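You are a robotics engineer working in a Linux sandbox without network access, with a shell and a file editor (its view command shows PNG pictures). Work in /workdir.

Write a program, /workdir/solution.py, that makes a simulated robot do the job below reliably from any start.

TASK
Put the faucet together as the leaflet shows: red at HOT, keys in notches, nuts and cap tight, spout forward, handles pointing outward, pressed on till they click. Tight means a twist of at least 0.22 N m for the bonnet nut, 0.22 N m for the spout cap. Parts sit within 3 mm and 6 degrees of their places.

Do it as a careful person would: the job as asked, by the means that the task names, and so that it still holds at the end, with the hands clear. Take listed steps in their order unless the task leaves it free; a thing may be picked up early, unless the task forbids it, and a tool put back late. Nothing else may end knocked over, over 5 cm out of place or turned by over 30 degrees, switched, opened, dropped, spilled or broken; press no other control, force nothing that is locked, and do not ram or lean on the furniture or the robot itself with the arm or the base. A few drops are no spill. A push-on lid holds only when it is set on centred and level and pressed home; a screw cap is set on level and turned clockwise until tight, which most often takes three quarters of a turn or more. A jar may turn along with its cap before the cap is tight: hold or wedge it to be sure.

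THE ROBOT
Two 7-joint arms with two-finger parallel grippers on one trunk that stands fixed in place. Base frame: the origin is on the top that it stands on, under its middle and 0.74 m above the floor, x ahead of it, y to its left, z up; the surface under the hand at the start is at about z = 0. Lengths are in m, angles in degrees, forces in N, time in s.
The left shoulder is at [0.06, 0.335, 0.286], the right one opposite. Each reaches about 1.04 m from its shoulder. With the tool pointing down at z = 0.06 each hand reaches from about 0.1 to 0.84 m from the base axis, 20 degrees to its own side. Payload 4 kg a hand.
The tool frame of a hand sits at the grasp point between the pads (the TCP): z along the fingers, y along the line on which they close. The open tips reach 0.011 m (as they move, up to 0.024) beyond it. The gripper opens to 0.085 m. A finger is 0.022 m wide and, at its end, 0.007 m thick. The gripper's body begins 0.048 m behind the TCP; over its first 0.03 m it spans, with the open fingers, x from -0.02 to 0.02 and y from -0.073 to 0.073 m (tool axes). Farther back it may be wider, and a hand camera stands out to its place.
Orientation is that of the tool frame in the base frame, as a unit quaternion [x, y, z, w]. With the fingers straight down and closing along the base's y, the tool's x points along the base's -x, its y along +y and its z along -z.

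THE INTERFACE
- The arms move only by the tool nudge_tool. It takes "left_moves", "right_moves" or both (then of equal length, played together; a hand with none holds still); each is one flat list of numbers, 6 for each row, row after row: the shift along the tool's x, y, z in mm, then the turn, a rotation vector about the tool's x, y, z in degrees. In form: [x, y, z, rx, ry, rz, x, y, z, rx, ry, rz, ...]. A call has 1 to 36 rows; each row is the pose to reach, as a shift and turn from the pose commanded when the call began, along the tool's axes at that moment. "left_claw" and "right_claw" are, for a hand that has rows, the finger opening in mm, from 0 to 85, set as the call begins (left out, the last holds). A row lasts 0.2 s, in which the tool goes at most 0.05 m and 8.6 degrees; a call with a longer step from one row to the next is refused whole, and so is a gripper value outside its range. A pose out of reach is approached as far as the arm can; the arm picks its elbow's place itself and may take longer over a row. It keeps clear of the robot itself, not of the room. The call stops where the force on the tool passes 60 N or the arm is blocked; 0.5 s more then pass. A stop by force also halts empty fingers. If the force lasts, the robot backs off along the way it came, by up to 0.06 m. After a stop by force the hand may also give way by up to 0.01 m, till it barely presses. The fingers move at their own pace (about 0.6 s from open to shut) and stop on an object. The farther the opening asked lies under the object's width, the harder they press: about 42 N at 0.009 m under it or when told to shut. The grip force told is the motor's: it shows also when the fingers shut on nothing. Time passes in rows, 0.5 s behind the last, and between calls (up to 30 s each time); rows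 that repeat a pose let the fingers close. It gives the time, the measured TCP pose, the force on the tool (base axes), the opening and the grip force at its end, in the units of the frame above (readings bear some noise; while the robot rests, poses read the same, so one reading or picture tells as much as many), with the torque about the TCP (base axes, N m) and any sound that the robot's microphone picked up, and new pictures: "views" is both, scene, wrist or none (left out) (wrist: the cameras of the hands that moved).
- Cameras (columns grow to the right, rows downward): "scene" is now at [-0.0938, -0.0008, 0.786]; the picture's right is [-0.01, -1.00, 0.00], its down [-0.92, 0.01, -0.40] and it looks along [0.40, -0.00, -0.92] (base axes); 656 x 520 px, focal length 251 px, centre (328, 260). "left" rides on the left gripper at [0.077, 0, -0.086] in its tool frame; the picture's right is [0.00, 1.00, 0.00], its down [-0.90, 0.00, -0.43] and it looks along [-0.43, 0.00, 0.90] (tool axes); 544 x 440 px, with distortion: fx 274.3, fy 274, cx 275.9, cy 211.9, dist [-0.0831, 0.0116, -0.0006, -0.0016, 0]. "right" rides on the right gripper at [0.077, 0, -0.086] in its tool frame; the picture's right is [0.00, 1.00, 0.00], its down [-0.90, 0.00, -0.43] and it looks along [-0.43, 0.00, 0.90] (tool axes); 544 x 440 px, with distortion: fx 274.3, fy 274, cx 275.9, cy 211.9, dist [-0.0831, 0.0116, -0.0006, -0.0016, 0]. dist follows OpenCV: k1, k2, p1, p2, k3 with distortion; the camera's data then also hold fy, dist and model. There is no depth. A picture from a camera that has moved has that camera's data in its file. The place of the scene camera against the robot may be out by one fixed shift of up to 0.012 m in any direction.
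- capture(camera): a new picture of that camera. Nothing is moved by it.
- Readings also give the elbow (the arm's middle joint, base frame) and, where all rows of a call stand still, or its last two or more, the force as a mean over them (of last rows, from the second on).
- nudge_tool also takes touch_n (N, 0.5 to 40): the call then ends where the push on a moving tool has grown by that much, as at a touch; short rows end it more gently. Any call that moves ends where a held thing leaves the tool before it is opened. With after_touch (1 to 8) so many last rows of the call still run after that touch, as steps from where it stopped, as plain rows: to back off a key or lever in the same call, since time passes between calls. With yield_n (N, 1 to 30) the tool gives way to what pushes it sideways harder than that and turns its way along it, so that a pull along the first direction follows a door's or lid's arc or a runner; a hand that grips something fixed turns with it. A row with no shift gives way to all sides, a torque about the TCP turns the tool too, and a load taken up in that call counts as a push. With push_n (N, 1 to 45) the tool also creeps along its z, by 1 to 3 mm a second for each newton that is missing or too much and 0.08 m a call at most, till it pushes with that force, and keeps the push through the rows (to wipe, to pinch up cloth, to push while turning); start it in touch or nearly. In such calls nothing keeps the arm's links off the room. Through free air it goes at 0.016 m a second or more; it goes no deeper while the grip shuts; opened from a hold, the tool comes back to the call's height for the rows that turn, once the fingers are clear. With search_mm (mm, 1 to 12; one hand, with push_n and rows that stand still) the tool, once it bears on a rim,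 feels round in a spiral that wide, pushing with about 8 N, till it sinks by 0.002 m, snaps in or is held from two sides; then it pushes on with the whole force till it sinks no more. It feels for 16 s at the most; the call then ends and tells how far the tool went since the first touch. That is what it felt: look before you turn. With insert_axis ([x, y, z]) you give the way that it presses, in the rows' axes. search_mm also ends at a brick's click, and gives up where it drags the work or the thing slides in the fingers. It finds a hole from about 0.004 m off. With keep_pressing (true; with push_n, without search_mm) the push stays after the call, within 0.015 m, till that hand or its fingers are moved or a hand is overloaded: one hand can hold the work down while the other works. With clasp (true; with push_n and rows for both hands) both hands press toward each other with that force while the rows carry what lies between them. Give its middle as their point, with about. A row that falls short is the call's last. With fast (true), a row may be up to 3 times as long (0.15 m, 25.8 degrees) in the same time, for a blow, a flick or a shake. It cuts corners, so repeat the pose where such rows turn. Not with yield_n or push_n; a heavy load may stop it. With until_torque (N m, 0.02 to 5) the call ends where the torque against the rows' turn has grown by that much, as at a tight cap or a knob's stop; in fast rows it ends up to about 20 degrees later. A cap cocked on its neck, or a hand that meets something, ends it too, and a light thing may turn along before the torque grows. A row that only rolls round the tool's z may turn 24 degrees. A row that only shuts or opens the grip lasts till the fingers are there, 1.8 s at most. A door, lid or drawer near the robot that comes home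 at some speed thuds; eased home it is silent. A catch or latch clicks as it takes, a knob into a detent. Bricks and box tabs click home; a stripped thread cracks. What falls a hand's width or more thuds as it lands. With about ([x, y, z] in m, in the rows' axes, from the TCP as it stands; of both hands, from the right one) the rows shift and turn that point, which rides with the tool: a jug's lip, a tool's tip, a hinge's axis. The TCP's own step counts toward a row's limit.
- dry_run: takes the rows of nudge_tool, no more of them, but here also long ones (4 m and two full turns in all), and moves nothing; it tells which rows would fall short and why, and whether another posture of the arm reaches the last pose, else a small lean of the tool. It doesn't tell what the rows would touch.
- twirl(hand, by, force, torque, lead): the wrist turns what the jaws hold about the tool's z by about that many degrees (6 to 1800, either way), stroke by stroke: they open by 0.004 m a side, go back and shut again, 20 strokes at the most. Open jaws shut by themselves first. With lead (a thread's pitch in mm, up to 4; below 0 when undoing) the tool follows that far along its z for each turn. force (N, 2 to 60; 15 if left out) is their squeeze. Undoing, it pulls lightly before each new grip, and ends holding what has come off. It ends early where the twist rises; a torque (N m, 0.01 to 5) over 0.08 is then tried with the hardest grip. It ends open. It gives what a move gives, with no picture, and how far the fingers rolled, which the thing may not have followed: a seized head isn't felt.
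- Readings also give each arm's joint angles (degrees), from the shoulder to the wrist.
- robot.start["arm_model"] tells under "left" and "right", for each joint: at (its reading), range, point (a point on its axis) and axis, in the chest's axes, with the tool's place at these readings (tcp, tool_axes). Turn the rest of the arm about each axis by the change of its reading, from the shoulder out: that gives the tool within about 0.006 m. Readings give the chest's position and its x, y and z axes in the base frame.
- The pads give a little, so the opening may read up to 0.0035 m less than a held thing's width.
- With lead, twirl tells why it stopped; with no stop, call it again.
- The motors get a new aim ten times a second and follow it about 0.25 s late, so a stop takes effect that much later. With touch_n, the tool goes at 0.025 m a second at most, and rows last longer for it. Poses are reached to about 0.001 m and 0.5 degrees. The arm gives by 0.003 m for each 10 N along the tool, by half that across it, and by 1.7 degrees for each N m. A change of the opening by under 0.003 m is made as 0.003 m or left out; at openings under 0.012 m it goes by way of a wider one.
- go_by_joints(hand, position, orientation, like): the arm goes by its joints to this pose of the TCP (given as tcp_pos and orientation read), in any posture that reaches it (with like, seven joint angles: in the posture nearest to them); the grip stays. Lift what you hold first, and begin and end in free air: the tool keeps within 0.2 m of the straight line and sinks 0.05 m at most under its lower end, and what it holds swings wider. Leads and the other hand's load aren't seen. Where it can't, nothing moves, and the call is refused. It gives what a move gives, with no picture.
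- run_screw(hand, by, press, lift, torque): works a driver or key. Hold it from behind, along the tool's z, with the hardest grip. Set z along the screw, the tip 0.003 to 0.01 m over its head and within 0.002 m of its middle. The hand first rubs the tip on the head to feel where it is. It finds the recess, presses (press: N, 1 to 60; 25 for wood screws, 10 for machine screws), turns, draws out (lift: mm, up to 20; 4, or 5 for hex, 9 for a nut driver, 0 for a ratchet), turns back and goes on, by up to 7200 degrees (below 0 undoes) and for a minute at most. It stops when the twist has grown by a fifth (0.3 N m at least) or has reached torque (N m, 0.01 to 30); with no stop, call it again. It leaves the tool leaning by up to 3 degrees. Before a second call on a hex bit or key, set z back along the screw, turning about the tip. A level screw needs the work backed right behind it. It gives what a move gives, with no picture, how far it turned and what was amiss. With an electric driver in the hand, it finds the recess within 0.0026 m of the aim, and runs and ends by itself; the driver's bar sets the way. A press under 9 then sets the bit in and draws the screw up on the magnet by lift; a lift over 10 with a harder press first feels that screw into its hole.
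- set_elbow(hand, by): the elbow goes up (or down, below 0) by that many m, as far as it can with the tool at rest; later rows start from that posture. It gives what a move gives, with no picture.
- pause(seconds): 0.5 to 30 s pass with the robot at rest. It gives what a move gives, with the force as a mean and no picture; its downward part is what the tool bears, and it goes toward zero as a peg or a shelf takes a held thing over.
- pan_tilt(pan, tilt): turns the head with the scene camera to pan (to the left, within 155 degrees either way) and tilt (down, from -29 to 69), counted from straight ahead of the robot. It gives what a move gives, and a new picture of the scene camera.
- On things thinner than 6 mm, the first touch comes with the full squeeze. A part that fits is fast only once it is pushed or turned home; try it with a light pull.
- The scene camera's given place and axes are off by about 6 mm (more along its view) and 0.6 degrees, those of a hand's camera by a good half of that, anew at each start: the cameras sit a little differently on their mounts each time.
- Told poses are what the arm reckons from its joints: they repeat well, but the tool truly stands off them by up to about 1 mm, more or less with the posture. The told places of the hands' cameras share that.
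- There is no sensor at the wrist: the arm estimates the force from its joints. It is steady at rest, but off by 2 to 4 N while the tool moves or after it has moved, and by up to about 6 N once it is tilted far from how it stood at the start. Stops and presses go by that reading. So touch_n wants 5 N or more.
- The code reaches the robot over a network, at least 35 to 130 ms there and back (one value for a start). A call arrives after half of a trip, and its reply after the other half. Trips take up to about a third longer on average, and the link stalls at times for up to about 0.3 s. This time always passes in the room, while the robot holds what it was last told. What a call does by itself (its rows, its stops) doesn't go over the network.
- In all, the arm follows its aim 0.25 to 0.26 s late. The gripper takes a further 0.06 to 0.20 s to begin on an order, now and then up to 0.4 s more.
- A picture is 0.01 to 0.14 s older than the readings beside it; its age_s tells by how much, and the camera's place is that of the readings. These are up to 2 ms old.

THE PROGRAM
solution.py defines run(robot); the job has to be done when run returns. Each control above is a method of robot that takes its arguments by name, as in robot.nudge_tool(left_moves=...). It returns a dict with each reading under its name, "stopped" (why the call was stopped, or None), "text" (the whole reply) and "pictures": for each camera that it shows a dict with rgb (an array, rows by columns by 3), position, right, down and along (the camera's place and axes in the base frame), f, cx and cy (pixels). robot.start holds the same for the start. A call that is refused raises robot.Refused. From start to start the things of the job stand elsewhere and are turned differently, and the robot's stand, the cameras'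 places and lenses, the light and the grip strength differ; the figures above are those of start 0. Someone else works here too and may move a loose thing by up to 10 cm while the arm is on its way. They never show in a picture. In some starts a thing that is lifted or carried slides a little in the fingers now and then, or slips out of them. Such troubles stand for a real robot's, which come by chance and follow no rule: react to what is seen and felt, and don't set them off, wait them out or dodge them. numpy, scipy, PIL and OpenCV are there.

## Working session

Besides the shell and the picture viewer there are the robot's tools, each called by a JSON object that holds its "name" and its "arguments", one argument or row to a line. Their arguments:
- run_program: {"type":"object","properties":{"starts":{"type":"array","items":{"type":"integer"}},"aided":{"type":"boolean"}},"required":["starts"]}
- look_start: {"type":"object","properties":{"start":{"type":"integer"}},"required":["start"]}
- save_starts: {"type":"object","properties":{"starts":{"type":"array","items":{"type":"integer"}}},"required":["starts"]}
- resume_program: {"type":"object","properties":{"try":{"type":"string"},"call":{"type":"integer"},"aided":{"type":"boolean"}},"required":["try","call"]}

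Start 0 reads:
time_s: 0.0
left_tcp_pos: [0.3937, 0.2368, 0.3217]
left_orientation: [0.0, 1.0, 0.001, 0.0]
left_force: [0.0, 0.0, 0.0]
left_moment: [0.0, 0.0, 0.0]
left_width: 0.0853
left_gripper_force: 0.0
left_joint angles: [-5.0, 6.8, -23.0, 97.2, 2.8, 76.6, 161.5]
left_elbow: [0.1059, 0.3402, 0.7042]
right_tcp_pos: [0.447, -0.1098, 0.2771]
right_orientation: [-0.001, 1.0, 0.0, 0.001]
right_force: [0.0, 0.0, 0.0]
right_moment: [0.0, 0.0, 0.0]
right_width: 0.0853
right_gripper_force: 0.1
right_joint angles: [7.4, 23.5, -32.6, 86.5, 13.0, 73.7, 138.6]
right_elbow: [0.2242, -0.3149, 0.6729]
chest position: [-0.0, -0.0, 0.2857]
chest axes: [[1.0, 0.0004, 0.0], [-0.0004, 1.0, 0.0], [0.0, 0.0, 1.0]]
head pan, tilt: [-0.7, 66.3]
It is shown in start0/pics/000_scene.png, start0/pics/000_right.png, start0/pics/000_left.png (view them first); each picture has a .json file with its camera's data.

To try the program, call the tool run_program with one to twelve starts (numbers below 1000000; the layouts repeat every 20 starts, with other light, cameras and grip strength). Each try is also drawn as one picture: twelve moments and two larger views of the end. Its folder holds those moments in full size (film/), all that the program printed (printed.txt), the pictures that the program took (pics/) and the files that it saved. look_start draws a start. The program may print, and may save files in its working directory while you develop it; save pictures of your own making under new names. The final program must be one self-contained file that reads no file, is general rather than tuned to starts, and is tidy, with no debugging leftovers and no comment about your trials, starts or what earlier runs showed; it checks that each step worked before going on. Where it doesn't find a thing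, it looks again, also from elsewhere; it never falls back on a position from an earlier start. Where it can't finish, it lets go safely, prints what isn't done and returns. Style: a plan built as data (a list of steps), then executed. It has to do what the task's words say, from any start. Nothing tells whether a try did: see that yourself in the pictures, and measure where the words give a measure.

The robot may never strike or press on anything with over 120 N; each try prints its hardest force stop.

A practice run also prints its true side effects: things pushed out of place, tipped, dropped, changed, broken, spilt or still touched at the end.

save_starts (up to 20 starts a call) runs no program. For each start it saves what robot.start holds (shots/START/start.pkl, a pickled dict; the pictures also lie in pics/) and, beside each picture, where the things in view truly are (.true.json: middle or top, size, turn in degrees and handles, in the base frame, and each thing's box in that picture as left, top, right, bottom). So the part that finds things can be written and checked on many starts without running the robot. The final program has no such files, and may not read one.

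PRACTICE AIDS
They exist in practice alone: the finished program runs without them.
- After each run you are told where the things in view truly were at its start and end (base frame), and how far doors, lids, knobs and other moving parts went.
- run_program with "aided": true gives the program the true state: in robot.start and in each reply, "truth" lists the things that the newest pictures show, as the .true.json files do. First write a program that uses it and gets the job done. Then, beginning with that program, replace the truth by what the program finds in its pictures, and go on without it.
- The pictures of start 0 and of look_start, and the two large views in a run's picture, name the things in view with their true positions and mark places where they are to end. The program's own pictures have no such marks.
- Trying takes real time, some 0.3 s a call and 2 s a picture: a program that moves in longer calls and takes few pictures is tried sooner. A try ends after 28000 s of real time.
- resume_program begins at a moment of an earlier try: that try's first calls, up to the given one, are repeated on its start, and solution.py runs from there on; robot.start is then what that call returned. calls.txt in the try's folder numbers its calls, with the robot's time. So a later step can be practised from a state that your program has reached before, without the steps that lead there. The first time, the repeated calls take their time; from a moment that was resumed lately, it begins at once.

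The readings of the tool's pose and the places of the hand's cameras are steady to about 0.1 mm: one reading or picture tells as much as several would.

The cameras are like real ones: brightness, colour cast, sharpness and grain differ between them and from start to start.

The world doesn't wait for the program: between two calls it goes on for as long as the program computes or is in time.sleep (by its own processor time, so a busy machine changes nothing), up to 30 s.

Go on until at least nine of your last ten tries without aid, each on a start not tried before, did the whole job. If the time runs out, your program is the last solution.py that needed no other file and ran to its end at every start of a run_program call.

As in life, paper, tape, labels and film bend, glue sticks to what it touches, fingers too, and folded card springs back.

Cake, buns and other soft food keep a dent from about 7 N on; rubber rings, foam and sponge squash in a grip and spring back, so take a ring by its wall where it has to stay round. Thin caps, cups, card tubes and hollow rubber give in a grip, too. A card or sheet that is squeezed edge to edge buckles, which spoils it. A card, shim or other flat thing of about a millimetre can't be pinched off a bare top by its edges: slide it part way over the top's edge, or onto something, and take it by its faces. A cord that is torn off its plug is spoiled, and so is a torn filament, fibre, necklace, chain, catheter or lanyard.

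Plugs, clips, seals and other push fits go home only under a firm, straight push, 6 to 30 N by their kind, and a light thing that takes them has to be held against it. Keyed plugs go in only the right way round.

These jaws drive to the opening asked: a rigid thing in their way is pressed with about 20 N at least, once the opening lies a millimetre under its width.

```bash
cd /workdir; ls -laR . | head -50; cat start0/pics/*.json; nproc; free -g; python3 -c "import cv2, scipy, numpy; print(cv2.__version__, scipy.__version__, numpy.__version__)"; pip list 2>/dev/null
```

```text
.:
total 16
drwxr-xr-x  4 agent agent 4096 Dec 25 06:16 .
drwxr-xr-x 22 root  root  4096 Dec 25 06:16 ..
drwxr-xr-x  2 agent agent 4096 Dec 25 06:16 pics
drwxr-xr-x  3 agent agent 4096 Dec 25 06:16 start0

./pics:
total 8
drwxr-xr-x 2 agent agent 4096 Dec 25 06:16 .
drwxr-xr-x 4 agent agent 4096 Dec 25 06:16 ..

./start0:
total 12
drwxr-xr-x 3 agent agent 4096 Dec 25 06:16 .
drwxr-xr-x 4 agent agent 4096 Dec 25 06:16 ..
drwxr-xr-x 2 agent agent 4096 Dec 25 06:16 pics

./start0/pics:
total 1072
drwxr-xr-x 2 agent agent   4096 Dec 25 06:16 .
drwxr-xr-x 3 agent agent   4096 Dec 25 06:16 ..
-rw-r--r-- 1 agent agent    273 Jan  1  1970 000_left.json
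-rw-r--r-- 1 agent agent 288443 Jan  1  1970 000_left.png
-rw-r--r-- 1 agent agent    272 Jan  1  1970 000_right.json
-rw-r--r-- 1 agent agent 298306 Jan  1  1970 000_right.png
-rw-r--r-- 1 agent agent    200 Jan  1  1970 000_scene.json
-rw-r--r-- 1 agent agent 484798 Jan  1  1970 000_scene.png
{"position": [0.3165, 0.237, 0.4077], "right": [0.0005, 1.0, 0.002], "down": [0.9038, -0.0012, 0.4281], "along": [0.4281, 0.0016, -0.9038], "f": 274.3, "cx": 275.9, "cy": 211.9, "fy": 274.0, "dist": [-0.0831, 0.0116, -0.0006, -0.0016, 0], "model": "radial", "age_s": 0.038}{"position": [0.3698, -0.1101, 0.3629], "right": [-0.0022, 1.0, 0.0009], "down": [0.9028, 0.0016, 0.43], "along": [0.43, 0.0018, -0.9028], "f": 274.3, "cx": 275.9, "cy": 211.9, "fy": 274.0, "dist": [-0.0831, 0.0116, -0.0006, -0.0016, 0], "model": "radial", "age_s": 0.023}{"position": [-0.0938, -0.0008, 0.786], "right": [-0.0118, -0.9999, 0.0], "down": [-0.9158, 0.0108, -0.4014], "along": [0.4014, -0.0047, -0.9159], "f": 251.0, "cx": 328.0, "cy": 260.0, "age_s": 0.019}2
               total        used        free      shared  buff/cache   available
Mem:               3           0           3           0           0           3
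Swap:              0           0           0
4.12.0 1.16.1 2.3.5
```

View /workdir/start0/pics/000_scene.png

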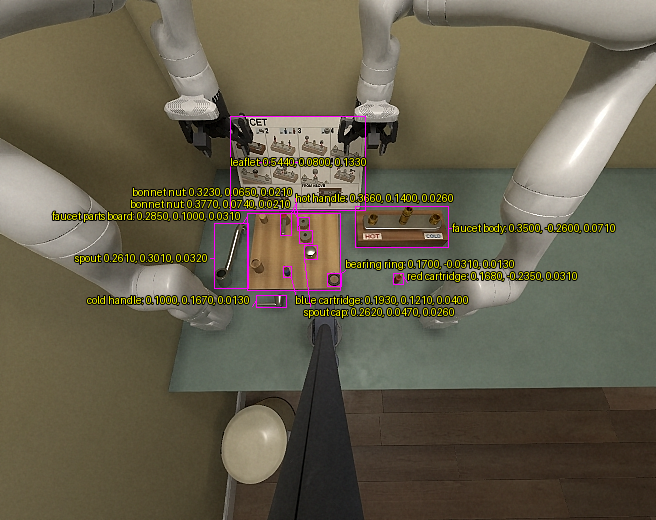

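View /workdir/start0/pics/000_right.png

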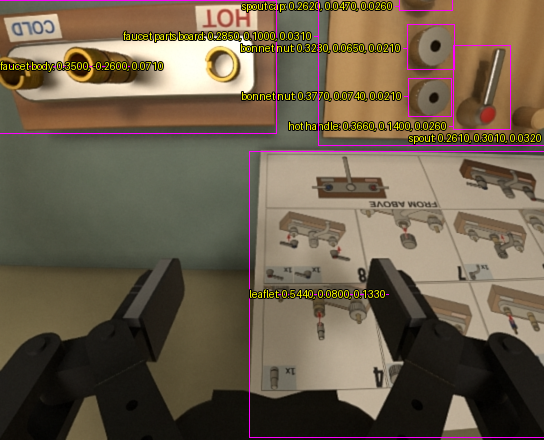

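View /workdir/start0/pics/000_left.png

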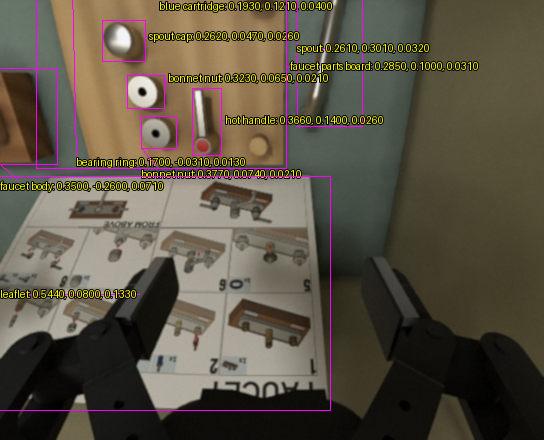

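{"name": "save_starts", "arguments": {
  "starts": [0,1,2,3,4,5,6,7,8,9,10,11,12,13,14,15,16,17,18,19]
}}

```text
shots/0: start.pkl, pics/000_scene.true.json, pics/000_right.true.json, pics/000_left.true.json
shots/1: start.pkl, pics/000_scene.true.json, pics/000_right.true.json, pics/000_left.true.json
shots/2: start.pkl, pics/000_scene.true.json, pics/000_right.true.json, pics/000_left.true.json
shots/3: start.pkl, pics/000_scene.true.json, pics/000_right.true.json, pics/000_left.true.json
shots/4: start.pkl, pics/000_scene.true.json, pics/000_right.true.json, pics/000_left.true.json
shots/5: start.pkl, pics/000_scene.true.json, pics/000_right.true.json, pics/000_left.true.json
shots/6: start.pkl, pics/000_scene.true.json, pics/000_right.true.json, pics/000_left.true.json
shots/7: start.pkl, pics/000_scene.true.json, pics/000_right.true.json, pics/000_left.true.json
shots/8: start.pkl, pics/000_scene.true.json, pics/000_right.true.json, pics/000_left.true.json
shots/9: start.pkl, pics/000_scene.true.json, pics/000_right.true.json, pics/000_left.true.json
shots/10: start.pkl, pics/000_scene.true.json, pics/000_right.true.json, pics/000_left.true.json
shots/11: start.pkl, pics/000_scene.true.json, pics/000_right.true.json, pics/000_left.true.json
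shots/12: start.pkl, pics/000_scene.true.json, pics/000_right.true.json, pics/000_left.true.json
shots/13: start.pkl, pics/000_scene.true.json, pics/000_right.true.json, pics/000_left.true.json
shots/14: start.pkl, pics/000_scene.true.json, pics/000_right.true.json, pics/000_left.true.json
shots/15: start.pkl, pics/000_scene.true.json, pics/000_right.true.json, pics/000_left.true.json
shots/16: start.pkl, pics/000_scene.true.json, pics/000_right.true.json, pics/000_left.true.json
shots/17: start.pkl, pics/000_scene.true.json, pics/000_right.true.json, pics/000_left.true.json
shots/18: start.pkl, pics/000_scene.true.json, pics/000_right.true.json, pics/000_left.true.json
shots/19: start.pkl, pics/000_scene.true.json, pics/000_right.true.json, pics/000_left.true.json
```

```bash
cd /workdir; ls -R shots/0; cat shots/0/pics/000_scene.true.json; echo; cat shots/1/pics/000_scene.true.json; python3 -c "
import pickle
s=pickle.load(open('shots/0/start.pkl','rb'))
for k,v in s.items():
    if k=='pictures':
        for c,p in v.items(): print(c,{a:(b if a!='rgb' else b.shape) for a,b in p.items()})
    else: print(k,v)
"
```

```text
shots/0:
pics
start.pkl

shots/0/pics:
000_left.json
000_left.png
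000_left.true.json
000_right.json
000_right.png
000_right.true.json
000_scene.json
000_scene.png
000_scene.true.json
{"time_s": 0.0, "things": [{"name": "red cartridge", "centre": [0.168, -0.235, 0.031], "size": [0.023, 0.02, 0.062], "yaw": -60.0, "tilt": 0, "foot_top_z": [0.0, 0.062], "box": [393, 273, 403, 284]}, {"name": "blue cartridge", "centre": [0.193, 0.121, 0.04], "size": [0.023, 0.02, 0.062], "yaw": -6.0, "tilt": 0, "foot_top_z": [0.009, 0.071], "box": [283, 266, 291, 277]}, {"name": "bearing ring", "centre": [0.17, -0.031, 0.013], "size": [0.042, 0.042, 0.008], "yaw": 165.0, "tilt": 0, "foot_top_z": [0.009, 0.017], "box": [327, 273, 341, 286]}, {"name": "spout", "centre": [0.261, 0.301, 0.032], "size": [0.041, 0.218, 0.101], "yaw": 79.0, "tilt": 14, "foot_top_z": [-0.044, 0.107], "box": [214, 223, 248, 288]}, {"name": "bonnet nut", "centre": [0.377, 0.074, 0.021], "size": [0.038, 0.038, 0.024], "yaw": -170.0, "tilt": 0, "foot_top_z": [0.009, 0.033], "box": [297, 217, 309, 230]}, {"name": "hot handle", "centre": [0.366, 0.14, 0.026], "size": [0.09, 0.036, 0.034], "yaw": 0.0, "tilt": 0, "foot_top_z": [0.009, 0.043], "box": [280, 213, 291, 235]}, {"name": "bonnet nut", "centre": [0.323, 0.065, 0.021], "size": [0.038, 0.038, 0.024], "yaw": 90.0, "tilt": 0, "foot_top_z": [0.009, 0.033], "box": [299, 230, 312, 243]}, {"name": "cold handle", "centre": [0.1, 0.167, 0.013], "size": [0.09, 0.036, 0.034], "yaw": -92.0, "tilt": 101, "foot_top_z": [-0.012, 0.037], "box": [256, 295, 286, 307]}, {"name": "spout cap", "centre": [0.262, 0.047, 0.026], "size": [0.04, 0.04, 0.034], "yaw": -21.0, "tilt": 0, "foot_top_z": [0.009, 0.043], "box": [304, 245, 317, 259]}, {"name": "leaflet", "centre": [0.544, 0.08, 0.133], "size": [0.42, 0.193, 0.265], "yaw": -90.0, "tilt": 0, "foot_top_z":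 [0.0, 0.265], "box": [230, 116, 365, 210]}, {"name": "faucet body", "centre": [0.35, -0.26, 0.071], "size": [0.3, 0.12, 0.142], "yaw": -90.0, "tilt": 0, "foot_top_z": [0.0, 0.142], "box": [355, 206, 448, 247]}, {"name": "faucet parts board", "centre": [0.285, 0.1, 0.031], "size": [0.3, 0.29, 0.061], "yaw": -90.0, "tilt": 0, "foot_top_z": [0.0, 0.061], "box": [247, 213, 340, 290]}]}
{"time_s": 0.0, "things": [{"name": "red cartridge", "centre": [0.095, 0.091, 0.031], "size": [0.023, 0.02, 0.062], "yaw": 138.0, "tilt": 0, "foot_top_z": [0.0, 0.062], "box": [323, 322, 332, 334]}, {"name": "blue cartridge", "centre": [0.365, 0.044, 0.04], "size": [0.023, 0.02, 0.062], "yaw": -34.0, "tilt": 0, "foot_top_z": [0.009, 0.071], "box": [370, 232, 379, 247]}, {"name": "diverter valve", "centre": [0.29, -0.069, 0.02], "size": [0.015, 0.015, 0.04], "yaw": 49.0, "tilt": 0, "foot_top_z": [0.0, 0.041], "box": [405, 273, 413, 283]}, {"name": "bearing ring", "centre": [0.138, -0.067, 0.004], "size": [0.042, 0.042, 0.008], "yaw": -114.0, "tilt": 0, "foot_top_z": [0.0, 0.008], "box": [385, 324, 403, 343]}, {"name": "spout", "centre": [0.315, 0.365, 0.016], "size": [0.041, 0.218, 0.101], "yaw": 180.0, "tilt": 90, "foot_top_z": [-0.009, 0.042], "box": [233, 195, 292, 260]}, {"name": "bonnet nut", "centre": [0.421, 0.05, 0.021], "size": [0.038, 0.038, 0.024], "yaw": -148.0, "tilt": 0, "foot_top_z": [0.009, 0.033], "box": [370, 217, 385, 233]}, {"name": "hot handle", "centre": [0.416, 0.19, 0.026], "size": [0.09, 0.036, 0.034], "yaw": 0.0, "tilt": 0, "foot_top_z": [0.009, 0.043], "box": [324, 199, 339, 224]}, {"name": "bonnet nut", "centre": [0.373, 0.115, 0.021], "size": [0.038, 0.038, 0.024], "yaw": 90.0, "tilt": 0, "foot_top_z": [0.009, 0.033], "box": [344, 224, 358, 241]}, {"name": "cold handle",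 "centre": [0.248, 0.227, 0.026], "size": [0.09, 0.036, 0.034], "yaw": -176.0, "tilt": 0, "foot_top_z": [0.009, 0.043], "box": [288, 242, 304, 276]}, {"name": "spout cap", "centre": [0.297, 0.115, 0.026], "size": [0.04, 0.04, 0.034], "yaw": 90.0, "tilt": 0, "foot_top_z": [0.009, 0.043], "box": [335, 246, 351, 264]}, {"name": "faucet body", "centre": [0.4, -0.21, 0.071], "size": [0.3, 0.12, 0.142], "yaw": -90.0, "tilt": 0, "foot_top_z": [0.0, 0.142], "box": [409, 219, 534, 296]}, {"name": "leaflet", "centre": [0.599, 0.156, 0.133], "size": [0.42, 0.193, 0.265], "yaw": -91.0, "tilt": 0, "foot_top_z": [0.0, 0.265], "box": [286, 69, 458, 216]}, {"name": "faucet parts board", "centre": [0.335, 0.15, 0.031], "size": [0.3, 0.29, 0.061], "yaw": -90.0, "tilt": 0, "foot_top_z": [0.0, 0.061], "box": [265, 190, 398, 306]}]}stopped None
text time_s: 0.0
left_tcp_pos: [0.3937, 0.2368, 0.3217]
left_orientation: [0.0, 1.0, 0.001, 0.0]
left_force: [0.0, 0.0, 0.0]
left_moment: [0.0, 0.0, 0.0]
left_width: 0.0853
left_gripper_force: 0.0
left_joint angles: [-5.0, 6.8, -23.0, 97.2, 2.8, 76.6, 161.5]
left_elbow: [0.1059, 0.3402, 0.7042]
right_tcp_pos: [0.447, -0.1098, 0.2771]
right_orientation: [-0.001, 1.0, 0.0, 0.001]
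right_force: [0.0, 0.0, 0.0]
right_moment: [0.0, 0.0, 0.0]
right_width: 0.0853
right_gripper_force: 0.1
right_joint angles: [7.4, 23.5, -32.6, 86.5, 13.0, 73.7, 138.6]
right_elbow: [0.2242, -0.3149, 0.6729]
chest position: [-0.0, -0.0, 0.2857]
chest axes: [[1.0, 0.0004, 0.0], [-0.0004, 1.0, 0.0], [0.0, 0.0, 1.0]]
head pan, tilt: [-0.7, 66.3]
time_s 0.0
left_tcp_pos [0.3937, 0.2368, 0.3217]
left_orientation [0.0, 1.0, 0.001, 0.0]
left_force [0.0, 0.0, 0.0]
left_moment [0.0, 0.0, 0.0]
left_width 0.0853
left_gripper_force 0.0
left_joint angles [-5.0, 6.8, -23.0, 97.2, 2.8, 76.6, 161.5]
left_elbow [0.1059, 0.3402, 0.7042]
right_tcp_pos [0.447, -0.1098, 0.2771]
right_orientation [-0.001, 1.0, 0.0, 0.001]
right_force [0.0, 0.0, 0.0]
right_moment [0.0, 0.0, 0.0]
right_width 0.0853
right_gripper_force 0.1
right_joint angles [7.4, 23.5, -32.6, 86.5, 13.0, 73.7, 138.6]
right_elbow [0.2242, -0.3149, 0.6729]
chest position [-0.0, -0.0, 0.2857]
chest axes [[1.0, 0.0004, 0.0], [-0.0004, 1.0, 0.0], [0.0, 0.0, 1.0]]
head pan, tilt [-0.7, 66.3]
scene {'position': array([-0.0938, -0.0008,  0.786 ]), 'right': array([-0.0118, -0.9999,  0.    ]), 'down': array([-0.9158,  0.0108, -0.4014]), 'along': array([ 0.4014, -0.0047, -0.9159]), 'f': 251.0, 'cx': 328.0, 'cy': 260.0, 'age_s': 0.019, 'rgb': (520, 656, 3)}
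right {'position': array([ 0.3698, -0.1101,  0.3629]), 'right': array([-2.2e-03,  1.0e+00,  9.0e-04]), 'down': array([0.9028, 0.0016, 0.43  ]), 'along': array([ 0.43  ,  0.0018, -0.9028]), 'f': 274.3, 'cx': 275.9, 'cy': 211.9, 'fy': 274.0, 'dist': array([-0.0831,  0.0116, -0.0006, -0.0016,  0.    ]), 'model': 'radial', 'age_s': 0.023, 'rgb': (440, 544, 3)}
left {'position': array([0.3165, 0.237 , 0.4077]), 'right': array([5.e-04, 1.e+00, 2.e-03]), 'down': array([ 0.9038, -0.0012,  0.4281]), 'along': array([ 0.4281,  0.0016, -0.9038]), 'f': 274.3, 'cx': 275.9, 'cy': 211.9, 'fy': 274.0, 'dist': array([-0.0831,  0.0116, -0.0006, -0.0016,  0.    ]), 'model': 'radial', 'age_s': 0.038, 'rgb': (440, 544, 3)}
arm_model {'left': {'at': [-4.95, 6.75, -23.03, 97.23, 2.77, 76.63, 161.49], 'range': [[-175.0, 175.0], [-126.0, 126.0], [-175.0, 175.0], [2.0, 145.0], [-175.0, 175.0], [-117.0, 117.0], [-175.0, 175.0]], 'point': [[0.06, 0.33, -0.1283], [0.0595, 0.3354, 0.0], [0.0836, 0.3438, 0.209], [0.1063, 0.3399, 0.4182], [0.2965, 0.2693, 0.37], [0.3942, 0.2364, 0.3454], [0.394, 0.2364, 0.1779]], 'axis': [[0.0, 0.0, -1.0], [-0.0864, 0.9963, 0.0], [0.1172, 0.0102, 0.9931], [0.3075, 0.9504, -0.046], [0.922, -0.3096, -0.2324], [0.3185, 0.9479, 0.0011], [-0.0009, 0.0014, -1.0]], 'slides': [False, False, False, False, False, False, False], 'tcp': [0.3938, 0.2367, 0.0359], 'tool_axes': [[-1.0, 0.0011, 0.0009], [0.0011, 1.0, 0.0014], [-0.0009, 0.0014, -1.0]]}, 'right': {'at': [7.38, 23.53, -32.63, 86.47, 13.0, 73.74, 138.61], 'range': [[-175.0, 175.0], [-126.0, 126.0], [-175.0, 175.0], [2.0, 145.0], [-175.0, 175.0], [-117.0, 117.0], [-175.0, 175.0]], 'point': [[0.06, -0.33, -0.1283], [0.0607, -0.3353, 0.0], [0.1448, -0.3309, 0.1929], [0.2243, -0.3152, 0.3872], [0.3704, -0.1777, 0.3304], [0.4466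, -0.1102, 0.3008], [0.4466, -0.1101, 0.1333]], 'axis': [[0.0, 0.0, 1.0], [-0.1285, 0.9917, 0.0], [-0.3959, -0.0513, -0.9168], [-0.5984, 0.7717, 0.2153], [-0.7196, -0.6359, 0.2791], [-0.6623, 0.7492, -0.0007], [-0.0011, 0.0, 1.0]], 'slides': [False, False, False, False, False, False, False], 'tcp': [0.4468, -0.1101, -0.0087], 'tool_axes': [[-1.0, -0.0016, -0.0011], [-0.0016, 1.0, 0.0], [0.0011, 0.0, -1.0]]}}
```

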